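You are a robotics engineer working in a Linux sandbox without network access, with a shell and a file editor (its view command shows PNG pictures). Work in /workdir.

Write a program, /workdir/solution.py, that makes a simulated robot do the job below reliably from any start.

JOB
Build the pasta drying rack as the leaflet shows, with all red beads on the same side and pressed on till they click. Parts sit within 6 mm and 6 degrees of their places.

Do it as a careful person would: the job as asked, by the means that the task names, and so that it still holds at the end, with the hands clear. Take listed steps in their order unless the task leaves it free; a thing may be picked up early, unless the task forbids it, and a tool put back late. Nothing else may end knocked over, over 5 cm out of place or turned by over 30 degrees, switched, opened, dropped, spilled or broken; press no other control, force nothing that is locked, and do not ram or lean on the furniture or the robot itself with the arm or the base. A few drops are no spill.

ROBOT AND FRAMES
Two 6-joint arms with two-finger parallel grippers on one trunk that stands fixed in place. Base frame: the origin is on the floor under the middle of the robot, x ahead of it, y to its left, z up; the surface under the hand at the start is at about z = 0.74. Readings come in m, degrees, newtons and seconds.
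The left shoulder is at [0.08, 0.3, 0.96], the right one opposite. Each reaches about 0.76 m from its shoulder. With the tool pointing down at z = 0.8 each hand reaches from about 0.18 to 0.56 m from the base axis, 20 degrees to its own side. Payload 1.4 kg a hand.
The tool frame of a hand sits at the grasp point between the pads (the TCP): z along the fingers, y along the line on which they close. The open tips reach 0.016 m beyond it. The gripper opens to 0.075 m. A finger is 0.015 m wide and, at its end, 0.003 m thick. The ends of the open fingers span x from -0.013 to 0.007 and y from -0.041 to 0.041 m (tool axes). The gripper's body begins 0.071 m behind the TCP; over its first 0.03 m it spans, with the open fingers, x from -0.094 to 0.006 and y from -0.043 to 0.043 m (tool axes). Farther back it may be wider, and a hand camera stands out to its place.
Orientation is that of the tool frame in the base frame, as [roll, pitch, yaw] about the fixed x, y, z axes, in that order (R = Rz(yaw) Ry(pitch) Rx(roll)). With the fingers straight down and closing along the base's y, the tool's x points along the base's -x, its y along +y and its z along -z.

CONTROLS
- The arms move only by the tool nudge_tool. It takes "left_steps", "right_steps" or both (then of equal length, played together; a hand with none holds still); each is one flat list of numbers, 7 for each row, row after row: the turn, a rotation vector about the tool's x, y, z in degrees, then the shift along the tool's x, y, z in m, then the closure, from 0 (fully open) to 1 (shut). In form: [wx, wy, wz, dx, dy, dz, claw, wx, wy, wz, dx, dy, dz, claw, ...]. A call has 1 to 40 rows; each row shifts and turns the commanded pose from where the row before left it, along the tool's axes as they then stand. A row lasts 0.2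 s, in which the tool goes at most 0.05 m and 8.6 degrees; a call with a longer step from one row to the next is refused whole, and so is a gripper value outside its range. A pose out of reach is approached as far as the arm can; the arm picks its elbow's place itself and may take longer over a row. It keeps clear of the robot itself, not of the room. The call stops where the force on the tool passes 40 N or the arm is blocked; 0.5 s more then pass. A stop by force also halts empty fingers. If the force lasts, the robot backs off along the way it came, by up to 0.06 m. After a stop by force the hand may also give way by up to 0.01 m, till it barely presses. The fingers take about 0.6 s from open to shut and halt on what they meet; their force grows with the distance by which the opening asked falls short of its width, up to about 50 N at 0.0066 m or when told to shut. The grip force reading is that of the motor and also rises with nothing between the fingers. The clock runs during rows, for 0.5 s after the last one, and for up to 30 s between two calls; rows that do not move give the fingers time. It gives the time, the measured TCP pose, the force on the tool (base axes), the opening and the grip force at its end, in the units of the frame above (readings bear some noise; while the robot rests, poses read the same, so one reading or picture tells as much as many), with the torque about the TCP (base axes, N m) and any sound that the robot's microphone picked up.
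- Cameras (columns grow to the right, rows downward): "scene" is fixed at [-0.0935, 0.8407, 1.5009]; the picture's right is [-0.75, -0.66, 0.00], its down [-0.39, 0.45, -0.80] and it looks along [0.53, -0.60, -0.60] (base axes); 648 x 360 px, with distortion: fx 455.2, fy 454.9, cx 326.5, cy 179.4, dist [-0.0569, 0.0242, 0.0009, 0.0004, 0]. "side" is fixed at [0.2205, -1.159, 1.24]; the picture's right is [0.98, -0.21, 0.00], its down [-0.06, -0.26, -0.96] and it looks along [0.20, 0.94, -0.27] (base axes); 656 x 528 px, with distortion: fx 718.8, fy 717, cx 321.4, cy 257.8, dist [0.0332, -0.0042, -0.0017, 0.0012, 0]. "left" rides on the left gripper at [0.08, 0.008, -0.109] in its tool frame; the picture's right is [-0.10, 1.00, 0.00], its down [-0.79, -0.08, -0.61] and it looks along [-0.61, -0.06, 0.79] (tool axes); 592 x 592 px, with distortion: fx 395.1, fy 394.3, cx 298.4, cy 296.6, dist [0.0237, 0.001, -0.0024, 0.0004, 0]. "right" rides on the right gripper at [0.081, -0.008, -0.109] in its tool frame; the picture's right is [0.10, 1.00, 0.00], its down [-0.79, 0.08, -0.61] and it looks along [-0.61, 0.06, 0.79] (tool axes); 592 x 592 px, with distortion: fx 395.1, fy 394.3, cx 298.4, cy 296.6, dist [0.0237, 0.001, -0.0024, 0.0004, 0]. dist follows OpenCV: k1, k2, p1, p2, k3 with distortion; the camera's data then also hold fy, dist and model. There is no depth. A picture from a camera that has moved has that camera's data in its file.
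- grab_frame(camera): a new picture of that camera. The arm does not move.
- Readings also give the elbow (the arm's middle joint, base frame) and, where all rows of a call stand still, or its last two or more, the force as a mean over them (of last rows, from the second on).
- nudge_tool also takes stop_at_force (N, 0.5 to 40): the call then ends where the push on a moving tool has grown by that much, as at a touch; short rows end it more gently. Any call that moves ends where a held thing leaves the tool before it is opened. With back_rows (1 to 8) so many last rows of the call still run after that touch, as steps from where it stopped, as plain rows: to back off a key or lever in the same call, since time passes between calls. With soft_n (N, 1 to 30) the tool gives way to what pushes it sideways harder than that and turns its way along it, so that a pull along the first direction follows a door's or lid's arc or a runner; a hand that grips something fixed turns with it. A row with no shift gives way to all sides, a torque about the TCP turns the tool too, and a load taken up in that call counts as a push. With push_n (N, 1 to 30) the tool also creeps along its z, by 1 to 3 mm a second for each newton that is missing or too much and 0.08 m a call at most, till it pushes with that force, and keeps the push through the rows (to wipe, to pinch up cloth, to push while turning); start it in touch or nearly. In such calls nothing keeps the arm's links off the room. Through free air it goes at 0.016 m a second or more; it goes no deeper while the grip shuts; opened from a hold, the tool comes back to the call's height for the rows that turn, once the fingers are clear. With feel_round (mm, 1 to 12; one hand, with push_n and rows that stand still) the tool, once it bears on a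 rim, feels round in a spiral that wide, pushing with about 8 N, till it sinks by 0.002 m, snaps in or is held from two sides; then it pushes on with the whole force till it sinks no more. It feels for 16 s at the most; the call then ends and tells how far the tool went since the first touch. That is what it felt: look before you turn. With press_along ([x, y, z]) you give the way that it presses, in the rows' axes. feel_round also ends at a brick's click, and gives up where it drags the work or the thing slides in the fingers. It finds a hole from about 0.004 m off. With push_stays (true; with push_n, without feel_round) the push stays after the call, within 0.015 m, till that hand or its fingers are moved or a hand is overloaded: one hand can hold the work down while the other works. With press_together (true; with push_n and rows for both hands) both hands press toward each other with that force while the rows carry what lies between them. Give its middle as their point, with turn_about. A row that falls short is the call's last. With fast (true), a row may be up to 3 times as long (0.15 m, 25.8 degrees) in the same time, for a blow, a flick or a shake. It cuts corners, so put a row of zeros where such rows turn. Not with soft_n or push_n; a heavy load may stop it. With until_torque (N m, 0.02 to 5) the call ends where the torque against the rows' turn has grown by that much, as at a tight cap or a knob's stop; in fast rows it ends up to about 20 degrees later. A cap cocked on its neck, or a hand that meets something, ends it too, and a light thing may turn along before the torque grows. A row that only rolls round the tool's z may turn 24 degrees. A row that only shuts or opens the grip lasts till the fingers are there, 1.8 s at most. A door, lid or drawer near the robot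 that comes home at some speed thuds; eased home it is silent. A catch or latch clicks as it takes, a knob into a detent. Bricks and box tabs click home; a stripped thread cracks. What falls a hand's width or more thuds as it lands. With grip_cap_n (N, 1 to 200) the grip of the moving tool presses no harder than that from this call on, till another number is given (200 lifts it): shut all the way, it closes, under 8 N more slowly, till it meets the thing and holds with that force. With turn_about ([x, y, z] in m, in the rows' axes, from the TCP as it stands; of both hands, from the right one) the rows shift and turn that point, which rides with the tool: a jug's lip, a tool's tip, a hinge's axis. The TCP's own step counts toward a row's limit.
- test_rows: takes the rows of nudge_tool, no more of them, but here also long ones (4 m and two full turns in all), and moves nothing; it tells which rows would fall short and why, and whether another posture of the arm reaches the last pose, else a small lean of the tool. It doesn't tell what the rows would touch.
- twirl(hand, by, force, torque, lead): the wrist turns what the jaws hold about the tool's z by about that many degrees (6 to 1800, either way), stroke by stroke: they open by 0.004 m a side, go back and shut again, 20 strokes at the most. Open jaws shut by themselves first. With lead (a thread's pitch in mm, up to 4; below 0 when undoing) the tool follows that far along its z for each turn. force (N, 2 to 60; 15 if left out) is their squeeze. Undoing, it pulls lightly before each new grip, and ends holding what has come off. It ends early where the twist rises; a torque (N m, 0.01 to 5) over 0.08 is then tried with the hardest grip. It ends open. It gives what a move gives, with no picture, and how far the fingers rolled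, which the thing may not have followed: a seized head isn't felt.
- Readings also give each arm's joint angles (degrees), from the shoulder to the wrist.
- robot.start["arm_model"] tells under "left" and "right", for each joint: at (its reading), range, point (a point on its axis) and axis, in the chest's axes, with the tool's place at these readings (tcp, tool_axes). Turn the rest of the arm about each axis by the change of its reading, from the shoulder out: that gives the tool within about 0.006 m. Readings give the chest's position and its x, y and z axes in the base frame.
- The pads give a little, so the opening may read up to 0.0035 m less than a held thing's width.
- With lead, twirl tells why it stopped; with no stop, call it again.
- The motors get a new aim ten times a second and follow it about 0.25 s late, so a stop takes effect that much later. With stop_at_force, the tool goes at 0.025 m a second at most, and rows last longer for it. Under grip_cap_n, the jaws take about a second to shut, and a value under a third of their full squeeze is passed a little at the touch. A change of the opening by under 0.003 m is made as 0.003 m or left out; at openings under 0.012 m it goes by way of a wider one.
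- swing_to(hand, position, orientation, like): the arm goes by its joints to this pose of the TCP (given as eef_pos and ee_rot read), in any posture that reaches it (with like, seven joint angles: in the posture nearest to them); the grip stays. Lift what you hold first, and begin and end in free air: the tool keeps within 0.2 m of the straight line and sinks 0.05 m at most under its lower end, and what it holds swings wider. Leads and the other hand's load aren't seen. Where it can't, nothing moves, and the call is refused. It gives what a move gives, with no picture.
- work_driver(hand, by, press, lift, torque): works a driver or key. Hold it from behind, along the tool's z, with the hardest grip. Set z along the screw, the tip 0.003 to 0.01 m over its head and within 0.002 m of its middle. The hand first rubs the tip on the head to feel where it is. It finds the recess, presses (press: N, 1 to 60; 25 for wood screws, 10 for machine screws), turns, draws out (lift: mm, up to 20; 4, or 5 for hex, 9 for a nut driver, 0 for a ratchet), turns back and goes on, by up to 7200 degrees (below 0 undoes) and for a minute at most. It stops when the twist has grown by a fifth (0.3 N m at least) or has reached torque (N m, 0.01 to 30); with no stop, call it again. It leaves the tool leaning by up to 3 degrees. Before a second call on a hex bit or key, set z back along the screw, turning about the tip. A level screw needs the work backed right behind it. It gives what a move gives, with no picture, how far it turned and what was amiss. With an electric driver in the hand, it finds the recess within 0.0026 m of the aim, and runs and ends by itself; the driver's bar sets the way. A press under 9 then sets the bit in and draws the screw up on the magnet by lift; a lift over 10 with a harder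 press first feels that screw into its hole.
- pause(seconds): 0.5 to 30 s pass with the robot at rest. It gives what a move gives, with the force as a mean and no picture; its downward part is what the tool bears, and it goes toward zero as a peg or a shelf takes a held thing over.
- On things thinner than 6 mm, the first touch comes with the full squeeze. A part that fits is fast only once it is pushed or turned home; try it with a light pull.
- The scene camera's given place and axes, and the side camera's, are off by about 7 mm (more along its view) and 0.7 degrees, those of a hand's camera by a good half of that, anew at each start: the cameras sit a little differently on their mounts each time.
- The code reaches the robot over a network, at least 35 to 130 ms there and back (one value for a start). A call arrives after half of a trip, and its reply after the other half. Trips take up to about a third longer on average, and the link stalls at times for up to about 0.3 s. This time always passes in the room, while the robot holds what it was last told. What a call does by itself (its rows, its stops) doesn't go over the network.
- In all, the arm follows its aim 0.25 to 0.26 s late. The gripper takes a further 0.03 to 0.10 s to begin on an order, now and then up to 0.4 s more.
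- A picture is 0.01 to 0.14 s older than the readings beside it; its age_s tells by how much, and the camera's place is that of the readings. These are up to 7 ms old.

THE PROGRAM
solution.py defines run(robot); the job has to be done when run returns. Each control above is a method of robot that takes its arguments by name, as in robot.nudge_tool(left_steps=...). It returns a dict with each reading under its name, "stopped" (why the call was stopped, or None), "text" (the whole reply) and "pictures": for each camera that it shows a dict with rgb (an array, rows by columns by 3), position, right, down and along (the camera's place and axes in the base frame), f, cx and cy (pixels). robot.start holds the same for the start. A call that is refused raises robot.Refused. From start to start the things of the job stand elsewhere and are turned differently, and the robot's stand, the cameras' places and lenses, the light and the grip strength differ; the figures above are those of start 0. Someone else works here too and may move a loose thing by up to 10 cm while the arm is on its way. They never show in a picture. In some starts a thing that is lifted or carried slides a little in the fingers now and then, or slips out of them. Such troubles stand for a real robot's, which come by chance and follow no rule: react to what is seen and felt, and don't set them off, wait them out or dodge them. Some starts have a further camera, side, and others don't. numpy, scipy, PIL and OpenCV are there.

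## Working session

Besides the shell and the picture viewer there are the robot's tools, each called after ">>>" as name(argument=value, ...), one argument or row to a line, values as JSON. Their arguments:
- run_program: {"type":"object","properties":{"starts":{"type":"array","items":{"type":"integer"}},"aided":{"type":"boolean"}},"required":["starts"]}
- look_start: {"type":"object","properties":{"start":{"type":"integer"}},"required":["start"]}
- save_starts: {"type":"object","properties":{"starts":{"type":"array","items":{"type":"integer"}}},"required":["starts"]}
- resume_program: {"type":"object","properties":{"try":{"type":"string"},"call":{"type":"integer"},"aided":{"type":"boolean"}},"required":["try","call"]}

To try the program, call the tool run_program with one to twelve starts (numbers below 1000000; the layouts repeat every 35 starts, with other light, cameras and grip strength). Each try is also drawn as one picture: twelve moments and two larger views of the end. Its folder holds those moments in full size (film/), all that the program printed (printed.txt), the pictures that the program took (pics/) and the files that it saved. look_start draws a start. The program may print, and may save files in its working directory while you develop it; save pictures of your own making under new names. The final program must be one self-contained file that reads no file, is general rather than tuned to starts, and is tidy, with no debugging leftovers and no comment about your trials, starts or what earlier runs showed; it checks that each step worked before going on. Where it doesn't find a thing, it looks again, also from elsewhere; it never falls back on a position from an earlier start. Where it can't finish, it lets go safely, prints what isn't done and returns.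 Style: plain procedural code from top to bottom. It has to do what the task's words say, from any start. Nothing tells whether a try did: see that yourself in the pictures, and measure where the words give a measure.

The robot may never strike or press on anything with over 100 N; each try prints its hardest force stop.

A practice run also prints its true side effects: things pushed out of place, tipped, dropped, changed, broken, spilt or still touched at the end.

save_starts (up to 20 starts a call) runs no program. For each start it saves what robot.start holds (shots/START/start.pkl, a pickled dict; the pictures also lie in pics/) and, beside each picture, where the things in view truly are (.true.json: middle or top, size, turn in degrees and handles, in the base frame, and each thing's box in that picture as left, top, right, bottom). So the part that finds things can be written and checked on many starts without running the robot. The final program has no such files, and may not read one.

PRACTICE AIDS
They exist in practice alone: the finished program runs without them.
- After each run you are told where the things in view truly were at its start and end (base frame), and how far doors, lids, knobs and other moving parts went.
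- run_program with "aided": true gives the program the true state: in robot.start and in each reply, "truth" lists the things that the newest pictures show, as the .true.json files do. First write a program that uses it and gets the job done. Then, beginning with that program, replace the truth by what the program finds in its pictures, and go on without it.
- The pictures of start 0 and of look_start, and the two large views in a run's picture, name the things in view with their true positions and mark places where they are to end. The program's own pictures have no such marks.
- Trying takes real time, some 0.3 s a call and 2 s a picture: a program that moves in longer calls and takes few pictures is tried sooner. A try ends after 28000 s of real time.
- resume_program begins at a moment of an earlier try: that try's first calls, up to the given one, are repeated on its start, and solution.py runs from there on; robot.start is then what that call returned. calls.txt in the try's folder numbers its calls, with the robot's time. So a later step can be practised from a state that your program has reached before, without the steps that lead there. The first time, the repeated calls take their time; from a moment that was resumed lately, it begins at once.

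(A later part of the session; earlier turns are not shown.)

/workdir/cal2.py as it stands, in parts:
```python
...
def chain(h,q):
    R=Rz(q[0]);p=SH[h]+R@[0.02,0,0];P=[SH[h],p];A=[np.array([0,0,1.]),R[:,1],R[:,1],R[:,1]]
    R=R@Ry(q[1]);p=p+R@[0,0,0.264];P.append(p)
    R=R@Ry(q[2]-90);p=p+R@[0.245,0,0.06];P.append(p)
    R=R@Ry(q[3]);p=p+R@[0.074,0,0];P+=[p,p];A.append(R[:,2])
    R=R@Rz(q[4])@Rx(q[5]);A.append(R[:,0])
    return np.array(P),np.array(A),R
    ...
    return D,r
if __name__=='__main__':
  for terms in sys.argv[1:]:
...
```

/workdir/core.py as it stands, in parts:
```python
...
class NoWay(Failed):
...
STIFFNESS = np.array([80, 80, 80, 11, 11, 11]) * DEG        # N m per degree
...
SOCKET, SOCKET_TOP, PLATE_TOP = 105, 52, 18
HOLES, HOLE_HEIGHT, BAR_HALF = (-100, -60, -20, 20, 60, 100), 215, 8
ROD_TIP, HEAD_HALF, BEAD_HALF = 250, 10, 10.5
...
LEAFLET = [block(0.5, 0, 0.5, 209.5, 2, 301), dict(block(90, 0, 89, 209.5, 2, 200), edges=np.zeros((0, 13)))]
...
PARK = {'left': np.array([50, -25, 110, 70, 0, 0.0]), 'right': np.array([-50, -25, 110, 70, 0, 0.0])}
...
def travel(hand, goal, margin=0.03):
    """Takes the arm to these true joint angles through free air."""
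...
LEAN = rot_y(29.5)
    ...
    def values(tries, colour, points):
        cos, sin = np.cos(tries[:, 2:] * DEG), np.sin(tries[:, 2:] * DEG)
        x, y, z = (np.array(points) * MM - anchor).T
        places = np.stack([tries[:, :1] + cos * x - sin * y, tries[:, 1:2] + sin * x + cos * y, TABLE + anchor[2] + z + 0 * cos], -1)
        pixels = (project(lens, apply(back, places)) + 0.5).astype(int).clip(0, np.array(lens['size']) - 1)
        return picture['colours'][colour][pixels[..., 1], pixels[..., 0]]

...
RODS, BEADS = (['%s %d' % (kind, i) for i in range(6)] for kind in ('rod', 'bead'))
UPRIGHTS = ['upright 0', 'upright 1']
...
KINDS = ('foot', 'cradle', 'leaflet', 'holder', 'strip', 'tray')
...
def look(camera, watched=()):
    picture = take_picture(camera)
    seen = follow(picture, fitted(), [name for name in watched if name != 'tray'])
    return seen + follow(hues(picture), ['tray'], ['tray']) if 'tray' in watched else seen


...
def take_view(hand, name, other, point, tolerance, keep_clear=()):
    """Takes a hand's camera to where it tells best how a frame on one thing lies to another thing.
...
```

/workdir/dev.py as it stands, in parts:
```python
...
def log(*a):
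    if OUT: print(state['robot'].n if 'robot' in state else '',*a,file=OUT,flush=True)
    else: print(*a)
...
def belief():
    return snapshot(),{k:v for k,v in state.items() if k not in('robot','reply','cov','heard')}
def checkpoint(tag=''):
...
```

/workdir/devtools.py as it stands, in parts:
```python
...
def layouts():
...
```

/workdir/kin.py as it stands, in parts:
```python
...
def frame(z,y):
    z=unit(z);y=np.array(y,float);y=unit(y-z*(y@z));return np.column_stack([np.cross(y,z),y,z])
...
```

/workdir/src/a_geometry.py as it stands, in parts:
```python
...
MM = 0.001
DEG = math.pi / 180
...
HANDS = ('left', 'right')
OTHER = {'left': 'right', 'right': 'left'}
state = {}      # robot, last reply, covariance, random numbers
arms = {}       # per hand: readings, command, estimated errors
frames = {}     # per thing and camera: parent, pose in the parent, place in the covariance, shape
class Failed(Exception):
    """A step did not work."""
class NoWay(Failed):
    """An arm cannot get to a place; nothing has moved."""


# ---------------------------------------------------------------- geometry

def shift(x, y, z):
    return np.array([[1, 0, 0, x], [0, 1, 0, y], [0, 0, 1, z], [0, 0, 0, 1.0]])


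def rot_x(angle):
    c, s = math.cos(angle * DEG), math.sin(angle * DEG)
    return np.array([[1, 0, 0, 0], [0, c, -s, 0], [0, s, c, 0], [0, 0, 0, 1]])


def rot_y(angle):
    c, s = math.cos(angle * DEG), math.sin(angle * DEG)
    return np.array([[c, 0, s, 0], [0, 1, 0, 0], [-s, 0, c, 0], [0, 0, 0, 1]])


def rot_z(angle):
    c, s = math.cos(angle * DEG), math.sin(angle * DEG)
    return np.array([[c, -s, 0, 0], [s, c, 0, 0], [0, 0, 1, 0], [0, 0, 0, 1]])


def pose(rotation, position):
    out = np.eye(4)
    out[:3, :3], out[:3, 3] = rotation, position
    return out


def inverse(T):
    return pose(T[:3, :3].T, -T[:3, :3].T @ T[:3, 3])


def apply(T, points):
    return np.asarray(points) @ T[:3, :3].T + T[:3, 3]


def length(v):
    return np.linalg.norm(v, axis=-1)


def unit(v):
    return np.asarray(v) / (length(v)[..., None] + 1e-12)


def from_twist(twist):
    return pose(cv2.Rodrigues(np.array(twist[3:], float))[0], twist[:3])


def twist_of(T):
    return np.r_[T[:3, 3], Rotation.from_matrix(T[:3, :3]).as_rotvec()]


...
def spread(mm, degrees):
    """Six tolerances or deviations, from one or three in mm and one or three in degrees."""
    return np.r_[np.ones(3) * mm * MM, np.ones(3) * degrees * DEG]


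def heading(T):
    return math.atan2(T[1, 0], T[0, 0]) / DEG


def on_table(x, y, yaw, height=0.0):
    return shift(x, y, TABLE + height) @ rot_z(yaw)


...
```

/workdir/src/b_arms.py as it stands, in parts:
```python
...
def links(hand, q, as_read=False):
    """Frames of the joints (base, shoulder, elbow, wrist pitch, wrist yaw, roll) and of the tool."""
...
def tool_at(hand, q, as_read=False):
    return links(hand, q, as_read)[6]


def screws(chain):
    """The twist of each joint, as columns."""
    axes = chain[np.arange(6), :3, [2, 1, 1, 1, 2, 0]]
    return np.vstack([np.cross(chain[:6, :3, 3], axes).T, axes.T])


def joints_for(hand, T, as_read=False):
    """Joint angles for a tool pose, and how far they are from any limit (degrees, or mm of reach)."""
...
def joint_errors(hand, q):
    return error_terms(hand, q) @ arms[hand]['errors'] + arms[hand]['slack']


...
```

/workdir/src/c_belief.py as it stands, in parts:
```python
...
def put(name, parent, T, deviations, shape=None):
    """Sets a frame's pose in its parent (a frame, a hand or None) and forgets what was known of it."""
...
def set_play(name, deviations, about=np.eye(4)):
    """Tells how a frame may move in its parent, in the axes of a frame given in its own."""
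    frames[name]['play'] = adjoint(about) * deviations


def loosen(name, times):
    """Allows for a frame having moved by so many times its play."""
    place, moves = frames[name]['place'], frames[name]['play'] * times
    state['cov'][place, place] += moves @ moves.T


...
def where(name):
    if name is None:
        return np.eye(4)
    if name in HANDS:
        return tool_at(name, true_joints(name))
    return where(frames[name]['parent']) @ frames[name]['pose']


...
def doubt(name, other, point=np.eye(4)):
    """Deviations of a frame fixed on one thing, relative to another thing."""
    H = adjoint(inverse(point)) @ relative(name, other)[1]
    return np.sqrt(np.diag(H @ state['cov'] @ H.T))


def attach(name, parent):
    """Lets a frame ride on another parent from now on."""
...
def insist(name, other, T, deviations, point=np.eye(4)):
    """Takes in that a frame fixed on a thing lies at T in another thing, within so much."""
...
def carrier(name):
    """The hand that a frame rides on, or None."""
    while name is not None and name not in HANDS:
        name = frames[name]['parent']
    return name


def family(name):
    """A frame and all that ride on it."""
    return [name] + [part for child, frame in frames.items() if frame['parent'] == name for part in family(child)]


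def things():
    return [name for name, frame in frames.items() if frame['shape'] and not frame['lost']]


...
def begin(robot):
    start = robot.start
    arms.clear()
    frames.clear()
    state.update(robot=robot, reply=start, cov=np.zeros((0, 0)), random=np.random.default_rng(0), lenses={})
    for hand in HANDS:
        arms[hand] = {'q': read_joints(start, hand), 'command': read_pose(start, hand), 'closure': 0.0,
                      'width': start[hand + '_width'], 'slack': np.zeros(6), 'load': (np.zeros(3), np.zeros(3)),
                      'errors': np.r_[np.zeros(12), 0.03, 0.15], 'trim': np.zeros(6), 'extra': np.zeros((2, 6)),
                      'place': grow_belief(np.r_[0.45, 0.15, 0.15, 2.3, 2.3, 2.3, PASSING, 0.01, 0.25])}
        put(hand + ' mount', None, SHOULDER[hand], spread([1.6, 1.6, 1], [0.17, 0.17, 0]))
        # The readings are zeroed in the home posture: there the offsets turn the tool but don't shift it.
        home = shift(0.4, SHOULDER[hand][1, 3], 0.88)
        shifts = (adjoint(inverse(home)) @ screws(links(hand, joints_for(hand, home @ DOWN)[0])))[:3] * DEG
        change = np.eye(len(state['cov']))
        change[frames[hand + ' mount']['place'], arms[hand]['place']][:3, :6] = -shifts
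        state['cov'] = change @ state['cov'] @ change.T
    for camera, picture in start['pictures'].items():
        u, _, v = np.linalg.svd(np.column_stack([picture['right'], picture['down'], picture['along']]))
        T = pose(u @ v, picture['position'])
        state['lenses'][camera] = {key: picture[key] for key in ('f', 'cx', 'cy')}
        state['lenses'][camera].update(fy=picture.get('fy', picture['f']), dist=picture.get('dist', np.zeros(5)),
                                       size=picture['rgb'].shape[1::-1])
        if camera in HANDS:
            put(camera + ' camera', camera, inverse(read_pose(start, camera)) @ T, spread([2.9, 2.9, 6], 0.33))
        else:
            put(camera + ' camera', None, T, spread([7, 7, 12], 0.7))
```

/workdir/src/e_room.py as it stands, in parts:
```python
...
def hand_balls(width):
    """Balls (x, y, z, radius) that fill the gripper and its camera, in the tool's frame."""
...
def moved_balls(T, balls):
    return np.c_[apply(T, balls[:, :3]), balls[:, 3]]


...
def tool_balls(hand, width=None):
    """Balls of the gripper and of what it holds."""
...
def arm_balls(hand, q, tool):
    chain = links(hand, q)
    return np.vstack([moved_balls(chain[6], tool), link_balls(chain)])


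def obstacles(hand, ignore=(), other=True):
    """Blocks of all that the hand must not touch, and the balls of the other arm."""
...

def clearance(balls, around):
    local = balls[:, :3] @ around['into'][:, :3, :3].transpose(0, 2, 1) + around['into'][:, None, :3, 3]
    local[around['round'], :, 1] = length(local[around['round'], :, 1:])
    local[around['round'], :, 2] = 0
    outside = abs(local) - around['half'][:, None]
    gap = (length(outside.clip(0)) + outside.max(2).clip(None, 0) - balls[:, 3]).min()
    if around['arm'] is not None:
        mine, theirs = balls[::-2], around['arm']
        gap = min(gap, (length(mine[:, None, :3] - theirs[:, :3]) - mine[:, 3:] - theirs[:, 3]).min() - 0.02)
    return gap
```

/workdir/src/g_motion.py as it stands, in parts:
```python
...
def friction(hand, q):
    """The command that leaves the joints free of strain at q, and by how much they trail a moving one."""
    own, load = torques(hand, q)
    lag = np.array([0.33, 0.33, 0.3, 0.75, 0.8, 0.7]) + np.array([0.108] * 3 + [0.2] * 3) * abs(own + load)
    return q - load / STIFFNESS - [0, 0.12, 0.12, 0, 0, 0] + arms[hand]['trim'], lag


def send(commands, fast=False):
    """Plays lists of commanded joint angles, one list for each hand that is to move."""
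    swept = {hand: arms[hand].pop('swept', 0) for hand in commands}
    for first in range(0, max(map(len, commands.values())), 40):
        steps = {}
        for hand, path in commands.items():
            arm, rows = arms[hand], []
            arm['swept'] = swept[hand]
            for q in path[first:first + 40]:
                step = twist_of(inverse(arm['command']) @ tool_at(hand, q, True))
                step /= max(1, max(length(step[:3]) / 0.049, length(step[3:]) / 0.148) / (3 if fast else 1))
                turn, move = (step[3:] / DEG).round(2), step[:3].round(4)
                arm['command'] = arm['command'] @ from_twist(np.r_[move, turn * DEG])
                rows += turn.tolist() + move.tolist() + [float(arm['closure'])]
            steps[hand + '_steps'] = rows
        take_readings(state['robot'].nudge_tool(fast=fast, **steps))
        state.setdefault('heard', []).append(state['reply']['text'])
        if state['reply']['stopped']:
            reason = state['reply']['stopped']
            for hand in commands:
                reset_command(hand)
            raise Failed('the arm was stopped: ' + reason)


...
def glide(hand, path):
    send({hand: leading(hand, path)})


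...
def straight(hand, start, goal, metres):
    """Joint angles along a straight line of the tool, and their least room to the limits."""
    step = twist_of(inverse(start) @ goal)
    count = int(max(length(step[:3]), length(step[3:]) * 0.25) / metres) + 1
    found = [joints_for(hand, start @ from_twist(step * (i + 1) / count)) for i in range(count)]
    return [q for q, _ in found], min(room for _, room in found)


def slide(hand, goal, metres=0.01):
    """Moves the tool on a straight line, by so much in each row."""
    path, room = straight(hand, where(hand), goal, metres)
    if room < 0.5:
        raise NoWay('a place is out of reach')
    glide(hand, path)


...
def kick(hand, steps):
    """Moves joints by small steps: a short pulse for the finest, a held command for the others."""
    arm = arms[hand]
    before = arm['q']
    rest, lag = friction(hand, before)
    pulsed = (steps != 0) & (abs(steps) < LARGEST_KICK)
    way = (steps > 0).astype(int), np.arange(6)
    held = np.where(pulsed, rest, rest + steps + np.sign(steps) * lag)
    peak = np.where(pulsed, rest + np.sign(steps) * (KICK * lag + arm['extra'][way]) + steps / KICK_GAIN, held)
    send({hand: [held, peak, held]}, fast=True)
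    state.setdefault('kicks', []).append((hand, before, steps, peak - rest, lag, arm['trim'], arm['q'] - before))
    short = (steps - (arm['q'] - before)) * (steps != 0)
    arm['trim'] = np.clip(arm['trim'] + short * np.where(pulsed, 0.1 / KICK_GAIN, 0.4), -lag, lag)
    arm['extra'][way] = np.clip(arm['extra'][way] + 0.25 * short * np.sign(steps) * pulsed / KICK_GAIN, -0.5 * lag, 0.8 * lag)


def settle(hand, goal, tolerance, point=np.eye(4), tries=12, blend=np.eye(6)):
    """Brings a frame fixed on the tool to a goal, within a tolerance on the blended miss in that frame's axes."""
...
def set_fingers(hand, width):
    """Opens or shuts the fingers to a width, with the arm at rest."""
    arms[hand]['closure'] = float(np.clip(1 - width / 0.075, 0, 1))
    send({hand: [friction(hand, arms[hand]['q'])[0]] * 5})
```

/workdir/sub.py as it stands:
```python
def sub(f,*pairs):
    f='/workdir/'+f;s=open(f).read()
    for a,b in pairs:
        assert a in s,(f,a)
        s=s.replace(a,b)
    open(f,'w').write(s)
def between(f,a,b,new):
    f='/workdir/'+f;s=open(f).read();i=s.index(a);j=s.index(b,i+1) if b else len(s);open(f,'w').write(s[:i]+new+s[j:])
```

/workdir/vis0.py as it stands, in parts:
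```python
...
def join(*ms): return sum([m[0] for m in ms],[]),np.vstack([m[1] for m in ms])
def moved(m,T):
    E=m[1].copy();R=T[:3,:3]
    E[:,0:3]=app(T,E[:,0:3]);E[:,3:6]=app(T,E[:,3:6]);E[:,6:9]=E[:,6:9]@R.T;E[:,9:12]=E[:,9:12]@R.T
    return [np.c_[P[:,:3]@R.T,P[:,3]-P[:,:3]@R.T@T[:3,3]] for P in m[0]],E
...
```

```bash
cd /workdir && cat > t.py <<'E'
from sub import *
between('src/e_room.py','def clearance',None,'''def gaps(balls, around):
    """How far each ball is from the blocks."""
    local = balls[:, :3] @ around['into'][:, :3, :3].transpose(0, 2, 1) + around['into'][:, None, :3, 3]
    local[around['round'], :, 1] = length(local[around['round'], :, 1:])
    local[around['round'], :, 2] = 0
    outside = abs(local) - around['half'][:, None]
    return (length(outside.clip(0)) + outside.max(2).clip(None, 0)).min(0) - balls[:, 3]


def between_arms(mine, theirs):
    return (length(mine[::-2, None, :3] - theirs[:, :3]) - mine[::-2, 3:] - theirs[:, 3]).min() - 0.02


def clearance(balls, around):
    gap = gaps(balls, around).min()
    return gap if around['arm'] is None else min(gap, between_arms(balls, around['arm']))


''')
sub('src/a_geometry.py',('''    """An arm cannot get to a place; nothing has moved."""
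''','''    """An arm cannot get to a place; nothing has moved."""


class Unseen(Failed):
    """A thing is not where it was."""
'''))
E
python t.py
cat > src/k_handling.py <<'E'
# ---------------------------------------------------------------- taking and leaving things

BACK = shift(0, 0, -0.06)
WEIGHTS = {'upright': ((0, 0, 0.16), 1.3), 'tray': ((0, 0, 0), 0.8), 'rod': ((0.11, 0, 0), 0.22)}


def raised(T, height):
    return shift(0, 0, height) @ T


def choose(options, width, ignore=()):
    """Of options (cost, hand, tool poses, plan), the plan that best keeps the arm from its limits and from things."""
    around, fingers, rated = {hand: obstacles(hand, ignore, False) for hand in HANDS}, hand_balls(width), []
    for cost, hand, poses, plan in options:
        found = list(itertools.takewhile(lambda entry: entry[1] > 2, (joints_for(hand, T) for T in poses)))
        if len(found) == len(poses):
            rated.append((cost + sum(math.exp(-room / 7) for _, room in found), hand, poses, [q for q, _ in found], plan))
    least, best = np.inf, None
    for cost, hand, poses, postures, plan in sorted(rated, key=lambda entry: entry[0]):
        for T, q in zip(poses, postures):
            if cost < least:
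                balls = arm_balls(hand, q, fingers)
                # The farther a part is from the fingertips, the less exactly its place is known.
                room = (gaps(balls, around[hand]) / (0.002 + 0.06 * length(balls[:, :3] - T[:3, 3]).clip(0, 0.2))).min()
                cost += 2 * math.exp(-2 * room) if room > 0 else np.inf
        if cost < least:
            least, best = cost, plan
    log('choose', round(least, 2), len(rated))
    if best is None:
        raise NoWay('no arm can do it from there')
    return best


def park(hand):
    arms[hand]['closure'] = 1.0
    travel(hand, PARK[hand])


def go(hand, T, then=()):
    """Takes the tool to a pose, from where it will go on to others. An idle arm that is in the way is parked."""
    other, tool = OTHER[hand], tool_balls(hand)
    q, room = joints_for(hand, T)
    if room < 0.5:
        raise NoWay('a place is out of reach')
    if not held(other):
        theirs = obstacles(hand)['arm']
        if min(between_arms(arm_balls(hand, joints_for(hand, U)[0], tool), theirs) for U in (T, *then)) < 0.03:
            park(other)
    try:
        travel(hand, q)
    except NoWay:
        if held(other):
            raise
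        park(other)
        travel(hand, q)


def watch(hands, *names):
    """Looks with the hands' cameras, and makes sure that each thing is seen by one of them."""
    holders = {frames[name]['parent'] for name in names} & set(KINDS) - set(names)
    seen = [name for hand in hands for name in look(hand, [*holders, *names])]
    for name in names:
        if name not in seen:
            raise Unseen(name)


def approach(hand, name, grip, opening, tolerance, back=BACK):
    """Brings the open fingers round a thing; grip is the tool's pose in the thing's frame."""
    near = grip @ shift(*back[:3, 3] * 0.47)
    arms[hand]['closure'] = 1 - opening / 0.075
    go(hand, where(name) @ grip @ back, [where(name) @ grip])
    watch([hand], name)
    arms[hand]['way out'] = where(name) @ grip @ back
    slide(hand, where(name) @ near)
    watch([hand], name)
    settle(hand, where(name) @ near, tolerance * 2)
    slide(hand, where(name) @ grip, 0.006)
    settle(hand, where(name) @ grip, tolerance)
    watch([hand], name)
    if not settle(hand, where(name) @ grip, tolerance) and not settle(hand, where(name) @ grip, tolerance * 1.6):
        raise Failed('the fingers do not get round the ' + name)


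def bear(hand, name):
    """Lets the arm allow for the weight of what it holds, or for none."""
    middle, weight = WEIGHTS.get(name and name.split()[0], ((0, 0, 0), 0))
    arms[hand]['load'] = apply(frames[name]['pose'] if name else np.eye(4), middle), np.array([0, 0, -weight])
    arms[hand]['trim'] = np.zeros(6)


def pinch(hand, name, width):
    set_fingers(hand, 0)
    log('  width', arms[hand]['width'])
    if not width - 0.004 < arms[hand]['width'] < width + 0.003:
        raise Failed('the fingers missed the ' + name)


def clasp(hand, name, grip, width, flat):
    """Shuts the fingers on a thing, which then rides on the hand."""
    pinch(hand, name, width)
    set_play(name, spread([0.7, 1, 0.7], [1.5, 1, 1.5]), grip)
    loosen(name, 1)
    attach(name, hand)
    insist(name, hand, np.eye(4), spread([50, 0.2, 50], [0.2 if flat else 50, 50, 0.2 if flat else 50]), grip)
    set_play(name, spread([2, 0.3, 2], [0.7, 3, 0.7]), grip)
    bear(hand, name)
    arms[hand]['way out'] = None


def let_go(hand, name, parent, opening, way_out):
    attach(name, parent)
    bear(hand, None)
    arms[hand]['way out'] = way_out
    set_fingers(hand, opening)


def withdraw(hand):
    """Takes a hand back out of the tight place that it is in, if any."""
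    if arms[hand].get('way out') is not None:
        slide(hand, arms[hand]['way out'])
        arms[hand]['way out'] = None


def holding(name, T):
    """The tool's pose that puts the held thing at T."""
    return T @ inverse(frames[name]['pose'])


def miss_of(name, T, point=np.eye(4)):
    """How far a frame on a thing is from T, in mm and degrees."""
    return twist_of(inverse(T) @ where(name) @ point) / spread(1, 1)


def enter(hand, name, point, mouth, check):
    """Puts a frame on the held thing into the opening at mouth(), whose x axis leads in. Joints that start from
    rest jerk, so it takes a run-up. Runs that end short of the opening show how to correct the aim."""
    aim, gains = np.zeros(6), itertools.chain([0.9, 0.6, 0.5], itertools.repeat(0.35))

    def run_to(depth):
        start, near, end = (holding(name, mouth() @ shift(x * MM, 0, 0) @ from_twist(aim * spread(1, 1)) @ inverse(point))
                            for x in (-25, -10, depth))
        path = straight(hand, where(hand), start, 0.008)[0]
        glide(hand, path + path[-1:] + straight(hand, start, near, 0.005)[0] + straight(hand, near, end, 0.003)[0])
        return miss_of(name, mouth() @ shift(depth * MM, 0, 0), point)

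    for attempt in range(6):
        for rehearsal in range(2 if attempt else 4):
            aim = np.clip(aim - next(gains) * run_to(-3), [-5] * 3 + [-1] * 3, [5] * 3 + [1] * 3)
            if not attempt and rehearsal == 2:
                check(0)
        run_to(8)
        log('  pushed', miss_of(name, mouth(), point).round(1))
        check(1)
        miss = miss_of(name, mouth(), point)
        log('  seen', miss.round(1), 'aim', aim.round(1))
        if miss[0] > 3.5 and length(miss[1:3]) < 2.5:
            return
    raise Failed('the %s does not go in' % name)


E
cat > src/l_foot.py <<'E'
# ---------------------------------------------------------------- the foot

def outline(half_x, half_y):
    """Balls along the edge of a flat thing."""
    return np.array([(x, y, 4, 0) for x in np.linspace(-half_x, half_x, 15) for y in np.linspace(-half_y, half_y, 9)
                     if abs(x) == half_x or abs(y) == half_y]) * MM


def on_the_table(name):
    """The blocks that a thing may meet when it is drawn over the table."""
    around = obstacles('left', family(name), False)
    return {key: around[key][1:] for key in ('into', 'half', 'round')} | {'arm': None}


def site_cost(T, around):
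    """How awkward it is to build on a foot at T: the holes must be in reach, and the wrists need room at the parts."""
    x, y = T[:2, 3]
    bearing = math.atan2(y, x) / DEG
    beads, heads = (abs(apply(inverse(T), [where(name)[:3, 3] for name in names])) for names in (BEADS, RODS))
    gap = clearance(moved_balls(T, outline(134.3, 73.7)), around)
    return (math.exp((0.015 - gap) / 0.008) + math.exp((math.hypot(x, y) - 0.625) / 0.025)
            + math.exp((0.19 - beads[:, 1].min()) / 0.017) + math.exp((0.065 - length((heads[:, :2] - 0.115).clip(0)).min()) / 0.02)
            + (((heading(T) - bearing + 12) % 180 - 90) / 12) ** 2 + ((bearing - 5) / 20) ** 2)


def drag_way(name, goal, edge):
    """Poses on a way over the table that keeps a thing clear of the others, or None."""
    around, start, ways = on_the_table(name), where(name), []
    turn = (heading(goal) - heading(start) + 180) % 360 - 180
    shares = np.linspace(0, 1, int(max(length((goal - start)[:2, 3]) / 0.006, abs(turn) / 2)) + 3)
    for bow in [np.zeros(2)] + list(state['random'].normal(size=(60, 2)) * 0.04):
        way = [on_table(*start[:2, 3] + (goal - start)[:2, 3] * share + bow * math.sin(share * math.pi), heading(start) + turn * share)
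               for share in shares]
        room = [clearance(moved_balls(T, edge), around) for T in way]
        ways.append((min(min(room) - min(0.02, room[0], room[-1]), 0) - 0.02 * length(bow), way))
    spare, way = max(ways, key=lambda entry: entry[0])
    return way if spare > -0.008 else None


def drag(hand, name, grip, way, opening, width):
    """Takes hold of a thing and draws it along a way over the table."""
    approach(hand, name, grip, opening, spread(2.5, [1.5, 3, 1.5]))
    pinch(hand, name, width)
    hold = inverse(where(name)) @ where(hand)
    attach(name, hand)
    try:
        glide(hand, [joints_for(hand, T @ hold)[0] for T in way[1:]])
    finally:
        let_go(hand, name, None, opening, where(hand) @ BACK)
        T = where(name)
        put(name, None, on_table(*T[:2, 3], heading(T)), spread([6, 6, 0.3], [0.05, 0.05, 3]))
        set_play(name, spread([3, 3, 0], [0, 0, 1.5]))
    withdraw(hand)
    take_view(hand, name, hand + ' camera', np.eye(4), spread(1, 1))
    watch([hand], name)


def set_up_foot():
    """Draws the foot to where both arms can work on the rack, if it does not stand well."""
    for _ in range(3):
        around, now = on_the_table('foot'), where('foot')
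        sites = [on_table(x, y, math.atan2(y, x) / DEG + turn) for x in np.arange(0.46, 0.7, 0.01)
                 for y in np.arange(-0.3, 0.3, 0.01) for turn in (66, 72, 78, 84, 90)]
        costs = [site_cost(T, around) + length((T - now)[:2, 3]) * 2 for T in sites]
        log('site', round(site_cost(now, around), 2), round(min(costs), 2), sites[np.argmin(costs)][:2, 3], round(heading(sites[np.argmin(costs)])))
        if site_cost(now, around) < min(costs) + 0.7:
            return
        ways = [drag_way('foot', sites[np.argmin(costs)] @ rot_z(flip), outline(134.3, 73.7)) for flip in (0, 180)]
        options = []
        for way, hand, side, turn, pitch in itertools.product(filter(None, ways), HANDS, (-1, 1), range(0, 360, 90), range(-30, 61, 15)):
            grip = shift(side * SOCKET * MM, 0, 0.045) @ rot_z(turn) @ rot_y(180 - pitch)
            poses = [way[i] @ grip for i in np.linspace(0, len(way) - 1, 5).astype(int)] + [way[i] @ grip @ BACK for i in (0, -1)]
            options.append((len(way) / 30, hand, poses, (hand, grip, way, 0.0386 if turn % 180 else 0.0524)))
        hand, grip, way, width = choose(options, 0.072)
        if not held(OTHER[hand]):
            park(OTHER[hand])
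        drag(hand, 'foot', grip, way, 0.072, width)


E
git mv -k src/l_uprights.py src/m_uprights.py 2>/dev/null; rm -f src/l_uprights.py src/m_tray.py src/n_rods.py src/o_beads.py
cat > src/m_uprights.py <<'E'
# ---------------------------------------------------------------- the uprights

def socket(side):
    """The seat in the foot's right socket (-1) or left one (1)."""
    return shift(math.copysign(SOCKET * MM, side * where('foot')[1, 0]), 0, PLATE_TOP * MM)


def socket_poses(side, flip, grip):
    seat = where('foot') @ socket(side) @ rot_z(flip)
    return [seat @ grip, seat @ grip @ BACK, raised(seat, 0.06) @ grip]


def take_upright(side):
    options = []
    for name, hand, turn, along, pitch, flip in itertools.product(UPRIGHTS, HANDS, (90, -90), (0, 0.015, 0.03, 0.045),
                                                                  range(10, 91, 10), (0, 180)):
        if frames[name]['parent'] != 'foot':
            grip = shift(0, 0, 0.217) @ rot_z(turn) @ shift(-along, 0, 0) @ rot_y(180 - pitch)
            poses = [where(name) @ grip, where(name) @ grip @ BACK, raised(where(name), 0.05) @ grip]
            options.append((along * 25, hand, poses + socket_poses(side, flip, grip), (name, hand, grip)))
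    name, hand, grip = choose(options, 0.036)
    approach(hand, name, grip, 0.036, spread([2, 0.8, 2], [1, 3, 1]))
    clasp(hand, name, grip, 0.016, True)
    slide(hand, holding(name, where(name) @ shift(0, 0, 0.05)))
    watch([hand], name)
    return name


def fit_upright(side):
    """Stands an upright in a socket."""
    name = in_hand(UPRIGHTS) or take_upright(side)
    hand = carrier(name)
    eye, grip = OTHER[hand], inverse(frames[name]['pose'])
    seat = socket(side) @ rot_z(choose([(0, hand, socket_poses(side, flip, grip), flip) for flip in (0, 180)], 0.036))

    def above(height):
        return where('foot') @ seat @ shift(0, 0, height * MM)

    go(hand, holding(name, above(60)), [holding(name, above(0)) @ BACK])
    take_view(eye, name, 'foot', np.eye(4), spread([1, 1, 3], 2), [holding(name, above(0)) @ BACK])
    watch([eye, hand], name, 'foot')
    arms[hand]['way out'] = holding(name, above(60))
    slide(hand, holding(name, above(45)), 0.005)
    for height in (42, 37, 32, 26, 12, 0, -6):
        if height > 20:
            settle(hand, above(height), spread([0.6, 0.6, 1.5], 1), frames[name]['pose'])
        else:
            slide(hand, holding(name, above(height)), 0.004)
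        watch([eye], name, 'foot')
        log(' ', height, miss_of(name, above(0)).round(1))
        if miss_of(name, above(max(height, 0)))[2] > 9:
            raise Failed('the %s is caught on its socket' % name)
    if miss_of(name, above(0))[2] > 4:
        raise Failed('the %s does not go down' % name)
    let_go(hand, name, 'foot', 0.036, where(hand) @ BACK)
    set_play(name, spread(0.5, [1, 1, 1.5]))
    loosen(name, 1)
    withdraw(hand)
    watch([eye, hand], name, 'foot')
    miss = miss_of(name, above(0))
    log('upright', miss.round(1))
    if abs(miss).max() > 3.5:
        raise Failed('the %s does not stand in its socket' % name)
    insist(name, 'foot', seat, spread(0.3, 0.5))
    set_play(name, spread(0.1, 0.3))


E
cat > src/n_tray.py <<'E'
# ---------------------------------------------------------------- the tray

def tray_grips():
    """Grips on the tray's walls, each with how much its weight twists it between the pads."""
    for wall, across in zip((0, 90, 180, 270), (54.5, 77.5) * 2):
        for along, turn, pitch in itertools.product((0, -20, 20, -38, 38), (0, 180), range(-30, 61, 10)):
            tips = rot_z(wall) @ shift(along * MM, across * MM, (7.5 + 0.08 * abs(pitch)) * MM) @ rot_z(turn)
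            yield tips @ rot_y(180 - pitch) @ shift(0, 0, -0.015), abs(along) / 50 + across / 100


def tray_place(flip=0, out=0, height=0):
    """The tray's pose so many mm toward the robot from its place, and above it."""
    return where('foot') @ shift(0, math.copysign(out * MM, -where('foot')[0, 1]), (PLATE_TOP + height) * MM) @ rot_z(flip)


def tray_poses(flip, grip):
    return [tray_place(flip, out, height) @ grip for out, height in ((0, 4), (0, 45), (50, 45), (90, 45), (150, 45))]


def taking_poses(T, grip):
    return [raised(T, 0.004) @ grip, T @ grip @ BACK, raised(T, 0.05) @ grip]


def take_tray():
    options = [(twist, hand, taking_poses(where('tray'), grip) + tray_poses(flip, grip), (hand, grip))
               for (grip, twist), hand, flip in itertools.product(tray_grips(), HANDS, (0, 180))]
    hand, grip = choose(options, 0.02, ['tray'])
    approach(hand, 'tray', grip, 0.02, spread([3, 2, 2], [1.5, 3, 1.5]))
    clasp(hand, 'tray', grip, 0.002, True)
    slide(hand, raised(where(hand), 0.05))
    watch([hand], 'tray')


def place_tray():
    """Lays the tray on the middle of the foot."""
    if not in_hand(['tray']):
        take_tray()
    hand = carrier('tray')
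    eye, grip = OTHER[hand], inverse(frames['tray']['pose'])
    flip = choose([(0, hand, tray_poses(flip, grip), flip) for flip in (0, 180)], 0.02)
    go(hand, holding('tray', tray_place(flip, 150, 45)), tray_poses(flip, grip))
    watch([hand], 'tray', 'foot')
    slide(hand, holding('tray', tray_place(flip, 0, 45)), 0.007)
    arms[hand]['way out'] = where(hand)
    take_view(eye, 'tray', 'foot', np.eye(4), spread(1, 1), tray_poses(flip, grip))
    for height in (40, 10, 2, -2):
        watch([eye, hand], 'tray', 'foot')
        log(' ', height, miss_of('tray', tray_place(flip)).round(1))
        slide(hand, holding('tray', tray_place(flip, 0, height)), 0.005)
        if height > 0:
            settle(hand, tray_place(flip, 0, height), spread([1.2, 1.2, 2], 1.2), frames['tray']['pose'])
    let_go(hand, 'tray', 'foot', 0.015, raised(where(hand), 0.04))
    set_play('tray', spread([3, 3, 0], [0, 0, 1.5]))
    loosen('tray', 1)
    insist('tray', 'foot', inverse(where('foot')) @ tray_place(flip), spread([50, 50, 0.3], [0.2, 0.2, 50]))
    withdraw(hand)
    watch([eye, hand], 'tray', 'foot')
    miss = miss_of('tray', tray_place(flip))
    log('tray', miss.round(1))
    if length(miss[:2]) > 3.5 or abs(miss[5]) > 3.5:
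        raise Failed('the tray is off the middle')


E
cat > src/o_rods.py <<'E'
# ---------------------------------------------------------------- the rods

TIP = shift(ROD_TIP * MM, 0, 0)
HOME = ROD_TIP - HEAD_HALF      # how far the tip lies beyond the first crossbar's outer face in the end


def bars():
    """The right upright and the left one."""
    return sorted(UPRIGHTS, key=lambda name: where(name)[1, 3])


def hole(upright, index):
    """The mouth of a hole on a crossbar's right face, in the upright's frame, with x leading in. Hole 0 is farthest."""
    leftward = where(upright)[1, 0] > 0
    return rot_z(0 if leftward else 180) @ shift(-BAR_HALF * MM, HOLES[index] * MM, HOLE_HEIGHT * MM)


def rod_place(index, depth=HOME):
    """The pose of a rod whose tip is so many mm in, on the line through two holes."""
    first, second = (where(name) @ hole(name, index) for name in bars())
    x = unit(second[:3, 3] - first[:3, 3])
    y = unit(np.cross(first[:3, 2], x))
    return pose(np.c_[x, y, np.cross(x, y)], first[:3, 3]) @ shift((depth - ROD_TIP) * MM, 0, 0)


def rod_in(index):
    return next((name for name in RODS if frames[name].get('hole') == index), None)


def shaken(times):
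    """Allows for the rack and its parts having been pushed about, with the rods still in their holes."""
    for name, share in (('foot', 0.4), (UPRIGHTS[0], 1), (UPRIGHTS[1], 1)):
        loosen(name, times * share)
    for name in filter(None, map(rod_in, range(6))):
        loosen(name, times * 0.5)
        for upright, along in zip(bars(), (HEAD_HALF, HEAD_HALF + 2 * SOCKET)):
            insist(name, upright, hole(upright, frames[name]['hole']) @ shift(0, 0, -0.4 * MM),
                   spread([1e3, 0.5, 0.5], 1e4), shift(along * MM, 0, 0))


def threading(index):
    """For each spin of the hand about the rod: the rod's poses on its way in, and on letting go."""
    places = [rod_place(index, depth) for depth in (-35, 100, HOME - 14)]
    return {spin: [T @ rot_x(spin) for T in places] for spin in range(-120, 11, 10)}


def take_rod(index):
    options, ways = [], threading(index)
    name = max((name for name in RODS if 'hole' not in frames[name]), key=lambda name: where(name)[1, 3])
    for pitch, spin in itertools.product(range(-10, 51, 5), ways):
        grip = shift(-0.003, 0, 0.003) @ rot_y(180 - pitch)
        poses = [where(name) @ grip, where(name) @ grip @ BACK, raised(where(name), 0.04) @ grip]
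        options.append((abs(pitch - 35) / 40, 'right', poses + [T @ grip for T in ways[spin]], grip))
    grip = choose(options, 0.033)
    approach('right', name, grip, 0.033, spread([1.2, 1, 1.2], [1.5, 2, 1]))
    clasp('right', name, grip, 0.023, False)
    insist(name, 'right', inverse(grip) @ TIP, spread([50, 1, 50], 50), TIP)
    slide('right', raised(where('right'), 0.04))
    watch(['right'], name)
    return name


def thread_rod(index):
    """Puts a rod through both crossbars and leaves it there."""
    name, (first, second) = in_hand(RODS) or take_rod(index), bars()
    spin = choose([(0, 'right', [holding(name, T) for T in way], spin) for spin, way in threading(index).items()], 0.033)
    log('spin', spin)

    def rod_at(depth):
        return rod_place(index, depth) @ rot_x(spin)

    def check(pushed):
        loosen(name, 0.2 * pushed)
        shaken(pushed)
        watch(HANDS, name, 'foot')

    def advance(depth, view=None):
        slide('right', holding(name, rod_at(depth)), 0.006)
        if view:
            take_view('left', name, view, TIP, spread([2, 0.5, 0.5], 1), [holding(name, rod_at(HOME))])
        check(0.7)
        log('  at', depth, miss_of(name, rod_at(depth) @ TIP, TIP).round(1))
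        if length(miss_of(name, rod_at(depth))[:3]) > 11:
            raise Failed('the %s is stuck' % name)

    go('right', holding(name, rod_at(-35)), [holding(name, rod_at(depth)) for depth in (100, HOME)])
    arms['left']['closure'] = 1.0
    take_view('left', name, first, TIP, spread([2, 0.5, 0.5], 1), [holding(name, rod_at(depth)) for depth in (0, 100, 190)])
    check(0)
    arms['right']['way out'] = holding(name, rod_at(-35))
    enter('right', name, TIP, lambda: rod_at(0) @ TIP, check)
    advance(30)
    advance(188, second)
    enter('right', name, TIP, lambda: rod_at(2 * SOCKET) @ TIP, check)
    advance(HOME - 10)
    out = miss_of(name, rod_place(index))[0]
    let_go('right', name, second, 0.033, shift(*-rod_place(index)[:3, 0] * 0.04) @ where('right'))
    put(name, second, inverse(where(second)) @ rod_place(index, HOME + out), spread([3, 20, 20], [0, 5, 5]))
    set_play(name, spread([2, 0.3, 0.3], [0, 0.3, 0.3]), TIP)
    frames[name]['hole'] = index
    shaken(0)
    withdraw('right')


def head_grip(index):
    """The tool's pose on the head of a rod in the rack, in the rod's frame: as nearly in line as the arm allows."""
    options, T = [], rod_place(index)
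    for pitch, spin in itertools.product(range(40, 91, 10), range(-150, 31, 15)):
        grip = rot_x(spin) @ shift(-0.009, 0, 0.002) @ rot_y(180 - pitch)
        poses = [T @ shift(-0.004, 0, 0) @ grip, T @ grip @ BACK, T @ shift(-0.05, 0, 0) @ grip]
        options.append((press_cost('right', poses[0], T[:3, 0]), 'right', poses, grip))
    return choose(options, 0.032)


def push_home(index):
    """Pushes a rod's head against the crossbar with the shut fingertips."""
    name, grip = rod_in(index), head_grip(index)
    tips = apply(grip, [-0.002, 0, 0.016])

    def tool_for(beyond):
        return rod_place(index, HOME + beyond - HEAD_HALF) @ shift(*-tips) @ grip

    arms['right']['closure'] = 0.98
    go('right', tool_for(-35), [tool_for(0)])
    watch(['right'], 'foot')
    for beyond in (3, 5, 7):
        arms['right']['way out'] = tool_for(-35)
        slide('right', tool_for(beyond), 0.004)
        withdraw('right')
        loosen(name, 4)
        shaken(1)
        take_view('left', name, bars()[0], np.eye(4), spread([0.5, 3, 3], 5), [tool_for(beyond)])
        watch(['left'], name, 'foot')
        log('home', miss_of(name, rod_place(index)).round(1), round(doubt(name, bars()[0])[0] / MM, 1))
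        if miss_of(name, rod_place(index))[0] > -3 and doubt(name, bars()[0])[0] < 2 * MM:
            return
    raise Failed('the %s does not go home' % name)


def fit_rod(index):
    if not rod_in(index):
        thread_rod(index)
    push_home(index)


E
cat > src/p_beads.py <<'E'
# ---------------------------------------------------------------- the beads

MOUTH = shift(BEAD_HALF * MM, 0, 0)
BEAD_DEPTH = 12         # how far a bead goes onto its rod
LONGEST_LEAD = 0.112    # a command farther from the tool than this would count as a blocked arm


def press_cost(hand, T, way):
    """How ill an arm presses this way with its tool at T: by how far it gives, and how near its limits it is commanded."""
    q = joints_for(hand, T)[0]
    command = tool_at(hand, q + screws(links(hand, q)).T @ np.r_[way, np.cross(T[:3, 3], way)] * 22 / STIFFNESS)
    return length((command - T)[:3, 3]) * 20 + 2 * math.exp(-max(joints_for(hand, command)[1], -20) / 5)


def bead_place(rod, depth=BEAD_DEPTH):
    """The bead's pose so many mm onto a rod."""
    return where(rod) @ TIP @ rot_z(180) @ shift((depth - BEAD_HALF) * MM, 0, 0)


def capping(rod, grip):
    """Options for the left hand's spin about a rod, with a bead in this grip."""
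    for spin in range(-30, 151, 15):
        poses = [bead_place(rod, depth) @ rot_x(spin) @ grip for depth in (4, -40)]
        yield press_cost('left', poses[0], -where(rod)[:3, 0]), 'left', poses, spin


def take_bead(rod):
    options = []
    name = max((name for name in BEADS if frames[name]['parent'] not in RODS), key=lambda name: where(name)[1, 3])
    for pitch in range(10, 51, 5):
        sin, cos = math.sin(pitch * DEG), math.cos(pitch * DEG)
        grip = shift((3 - 16 * sin) * MM, 0, (16 * cos + 7 * sin - 6.3) * MM) @ rot_y(180 - pitch)      # the tips clear the rails
        for slope, (cost, hand, poses, _) in itertools.product((20, 55), capping(rod, grip)):
            back = shift(*grip[:3, :3].T @ [-math.cos(slope * DEG), 0, math.sin(slope * DEG)] * 0.06)
            poses = [where(name) @ grip, where(name) @ grip @ back, raised(where(name), 0.015) @ grip] + poses
            options.append((cost, hand, poses, (grip, back)))
    grip, back = choose(options, 0.033, ['strip'])
    approach('left', name, grip, 0.033, spread([0.9, 1, 0.9], [2, 2, 1.5]), back)
    clasp('left', name, grip, 0.023, False)
    slide('left', raised(where('left'), 0.015), 0.004)
    watch(['left'], name)
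    return name


def press_on(rod):
    """Presses bead and rod together with a growing force till the bead clicks. Tells whether it did."""
    axis, forces = where(rod)[:3, 0], dict.fromkeys(HANDS, 0.0)
    start = {hand: tool_at(hand, arms[hand]['q'], True) for hand in HANDS}

    def gone(hand):
        return (tool_at(hand, arms[hand]['q'], True) - start[hand])[:3, 3]

    def command(hand, force):
        end, outward = (where(rod) @ TIP, axis) if hand == 'left' else (where(rod), -axis)
        arms[hand]['load'] = (inverse(where(hand)) @ end)[:3, 3], outward * force
        ahead = min(0, axis @ gone(hand)) if hand == 'left' else 0
        return friction(hand, joints_for(hand, shift(*axis * ahead) @ start[hand], True)[0])[0]

    state['heard'] = ''
    try:
        for force in np.arange(3, 33, 1.5):
            for hand in HANDS:
                lead = length((tool_at(hand, command(hand, force), True) - start[hand])[:3, 3] - gone(hand))
                if lead < LONGEST_LEAD and force < forces[OTHER[hand]] + 9:
                    forces[hand] = force
            send({hand: [command(hand, forces[hand])] * 2 for hand in HANDS})
            if clicked() or max(forces.values()) < force or max(length(gone(hand)) for hand in HANDS) > 0.03:
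                break
        log('press', clicked(), forces, *[(where(rod)[:3, :3].T @ gone(hand) / MM).round(1) for hand in HANDS])
        send({hand: [command(hand, forces[hand] * share) for share in np.linspace(1, 0, 8)] for hand in HANDS})
    finally:
        for hand in HANDS:
            bear(hand, None)
    return clicked()


def clicked():
    return 'click' in state['heard'] or 'snap' in state['heard']


def fit_bead(index):
    """Presses a bead onto a rod's tip, while the other hand holds the rod's head against it."""
    rod = rod_in(index)
    name = in_hand(BEADS) or take_bead(rod)
    spin = choose(capping(rod, inverse(frames[name]['pose'])), 0.033)

    def bead_at(depth):
        return bead_place(rod, depth) @ rot_x(spin)

    def check(pushed):
        loosen(name, 0.2 * pushed)
        shaken(pushed)
        watch(HANDS[::-1], name, 'foot')

    go('left', holding(name, bead_at(-35)), [holding(name, bead_at(0))])
    approach('right', rod, inverse(where(rod)) @ rod_place(index)[:, :] @ head_grip(index), 0.032, spread([1.5, 0.8, 1.5], [1.5, 3, 1.5]))
    pinch('right', rod, 0.023)
    check(1)
    arms['left']['way out'] = holding(name, bead_at(-35))
    enter('left', name, MOUTH, lambda: bead_at(BEAD_HALF), check)
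    if not press_on(rod):
        raise Failed('the %s does not click' % name)
    let_go('left', name, rod, 0.033, shift(*where(rod)[:3, 0] * 0.04) @ where('left'))
    put(name, rod, inverse(where(rod)) @ bead_place(rod), spread([1, 0.3, 0.3], [0, 0.5, 0.5]))
    set_fingers('right', 0.032)
    for hand in HANDS:
        withdraw(hand)
    check(1)
    log('bead', miss_of(name, bead_place(rod)).round(1), miss_of(rod, rod_place(index)).round(1))


E
python - <<'E'
from sub import *
sub('src/c_belief.py',('''def family(name):''','''def held(hand):
    return next((name for name in things() if frames[name]['parent'] == hand), None)


def in_hand(names):
    return next((name for name in names if carrier(name)), None)


def family(name):'''),("random=np.random.default_rng(0), lenses={})","random=np.random.default_rng(0), lenses={}, heard='')"))
sub('src/g_motion.py',("        state.setdefault('heard', []).append(state['reply']['text'])\n","        state['heard'] += ''.join(line for line in state['reply']['text'].splitlines() if line.startswith('heard'))\n"),
("    state.setdefault('kicks', []).append((hand, before, steps, peak - rest, lag, arm['trim'], arm['q'] - before))\n",""))
sub('src/p_beads.py',("inverse(where(rod)) @ rod_place(index)[:, :] @ head_grip(index)","head_grip(index)"))
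sub('dev.py',("'cov','heard')","'cov')"))
E
./build.sh; cat > dry.py <<'E'
"""Runs the steps without a robot, to test the planning."""
from dev import *
def at(hand,q): arms[hand]['q']=q-joint_errors(hand,q-joint_errors(hand,q))
core.glide=lambda hand,path:at(hand,path[-1])
def settle_(hand,goal,tol,point=np.eye(4),tries=0): at(hand,joints_for(hand,goal@inverse(point))[0]);return True
core.settle=settle_
def fingers(hand,w): arms[hand]['width']=w;arms[hand]['closure']=1-w/.075
core.set_fingers=fingers
core.pinch=lambda hand,name,w:fingers(hand,w)
core.look=lambda camera,watched=():list(things())
core.checkpoint=lambda *a:None
LOG=[]
core.log=lambda *a:LOG.append(a)
_travel=core.travel
def travel_(hand,*a):
    if not held(hand): arms[hand]['width']=(1-arms[hand]['closure'])*.075
    _travel(hand,*a)
core.travel=travel_
core.press_on=lambda rod:True
_miss=core.miss_of
def miss_(name,T,point=np.eye(4)):
    m=_miss(name,T,point)
    if 'hole' in frames[name] and frames[name]['parent'] in UPRIGHTS: frames[name]['pose']=inverse(where(frames[name]['parent']))@rod_place(frames[name]['hole']);return m*0
    return m
core.miss_of=miss_
core.doubt=lambda *a:np.zeros(6)
_lg=core.let_go
def lg(hand,name,parent,*a):
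    _lg(hand,name,parent,*a)
    if 'upright' in name: frames[name]['pose'][2,3]=.018
core.let_go=lg
VIEWS=[False]
_tv=core.take_view
def tv(hand,*a):
    if VIEWS[0]: return _tv(hand,*a)
    if a[1]!=hand+' camera': at(hand,PARK[hand])
core.take_view=tv
def dry_layouts(which=None):
    for s in layouts():
        if which and s not in which: continue
        F=where('foot')[:3,3];a=-40 if s==30 else 0
        put('stand',None,on_table(F[0],F[1],a)@shift(.2 if abs(heading(where('foot'))%180-90)<30 else .22,0,0),spread(1,1));put('leaflet','stand',LEAN,spread(1,1),LEAFLET)
        for h in HANDS: arms[h]['q']=PARK[h].copy();arms[h]['width']=0;arms[h]['closure']=1
        state['cov']*=.05;state['reply']={'left_ft_force':0,'right_ft_force':0}
        yield s
def dry_job(s,only=None):
    out=[];t=time.time()
    steps=[('F',core.set_up_foot,()),('U',core.fit_upright,(-1,)),('U',core.fit_upright,(1,)),('T',core.place_tray,())]+[('R',core.fit_rod,(i,)) for i in range(6)]+[('B',core.fit_bead,(i,)) for i in range(6)]
    for tag,f,a in steps:
        if only and tag not in only: continue
        LOG.clear()
        try: f(*a);err=''
        except Failed as e:
            err='!'+[x.name for x in traceback.extract_tb(e.__traceback__)][-2][:9]+':'+str(e)[:9]
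            if tag in 'FU': out.append(tag+err);break
            for h in HANDS:
                if held(h): frames[held(h)]['lost']=True;frames[[n for n in frames if frames[n]['parent']==h and frames[n]['shape']][0]]['parent']=None
                at(h,PARK[h]);arms[h]['way out']=None
            if tag=='R' and not rod_in(a[0]):
                n=max((n for n in RODS if 'hole' not in frames[n]),key=lambda n:where(n)[1,3]);put(n,bars()[1],inverse(where(bars()[1]))@rod_place(a[0]),spread(1,1));frames[n]['hole']=a[0]
            if tag=='B':
                n=max((n for n in BEADS if frames[n]['parent'] not in RODS),key=lambda n:where(n)[1,3]);r=rod_in(a[0]);put(n,r,inverse(where(r))@bead_place(r),spread(1,1))
        c=[x[1] for x in LOG if x[0]=='choose']
        if tag=='F': out.append('(%.2f %.2f %d)'%(*where('foot')[:2,3],heading(where('foot'))%180))
        out.append(tag+('%.0f'%max(c) if c else '-')+err)
    print(s,' '.join(out),'%.0fs'%(time.time()-t),flush=True)
if __name__=='__main__':
    which=[int(x) for x in sys.argv[2:]]
    for s in dry_layouts(which): dry_job(s,sys.argv[1])
E
time python dry.py FUTRB 26 7
```

```text
7 (0.61 0.10 87) F2 U0 U0 T1 R3 R3 R3 R2 R2 R2 B5 B4 B3 B3 B3 B2 61s
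26 (0.59 0.05 82) F1 U0 U0 T2 R3 R3 R2 R2 R2 R2 B4 B3 B3 B3 B2 B2 49s
real	1m50.743s
user	1m50.036s
sys	0m0.136s
```

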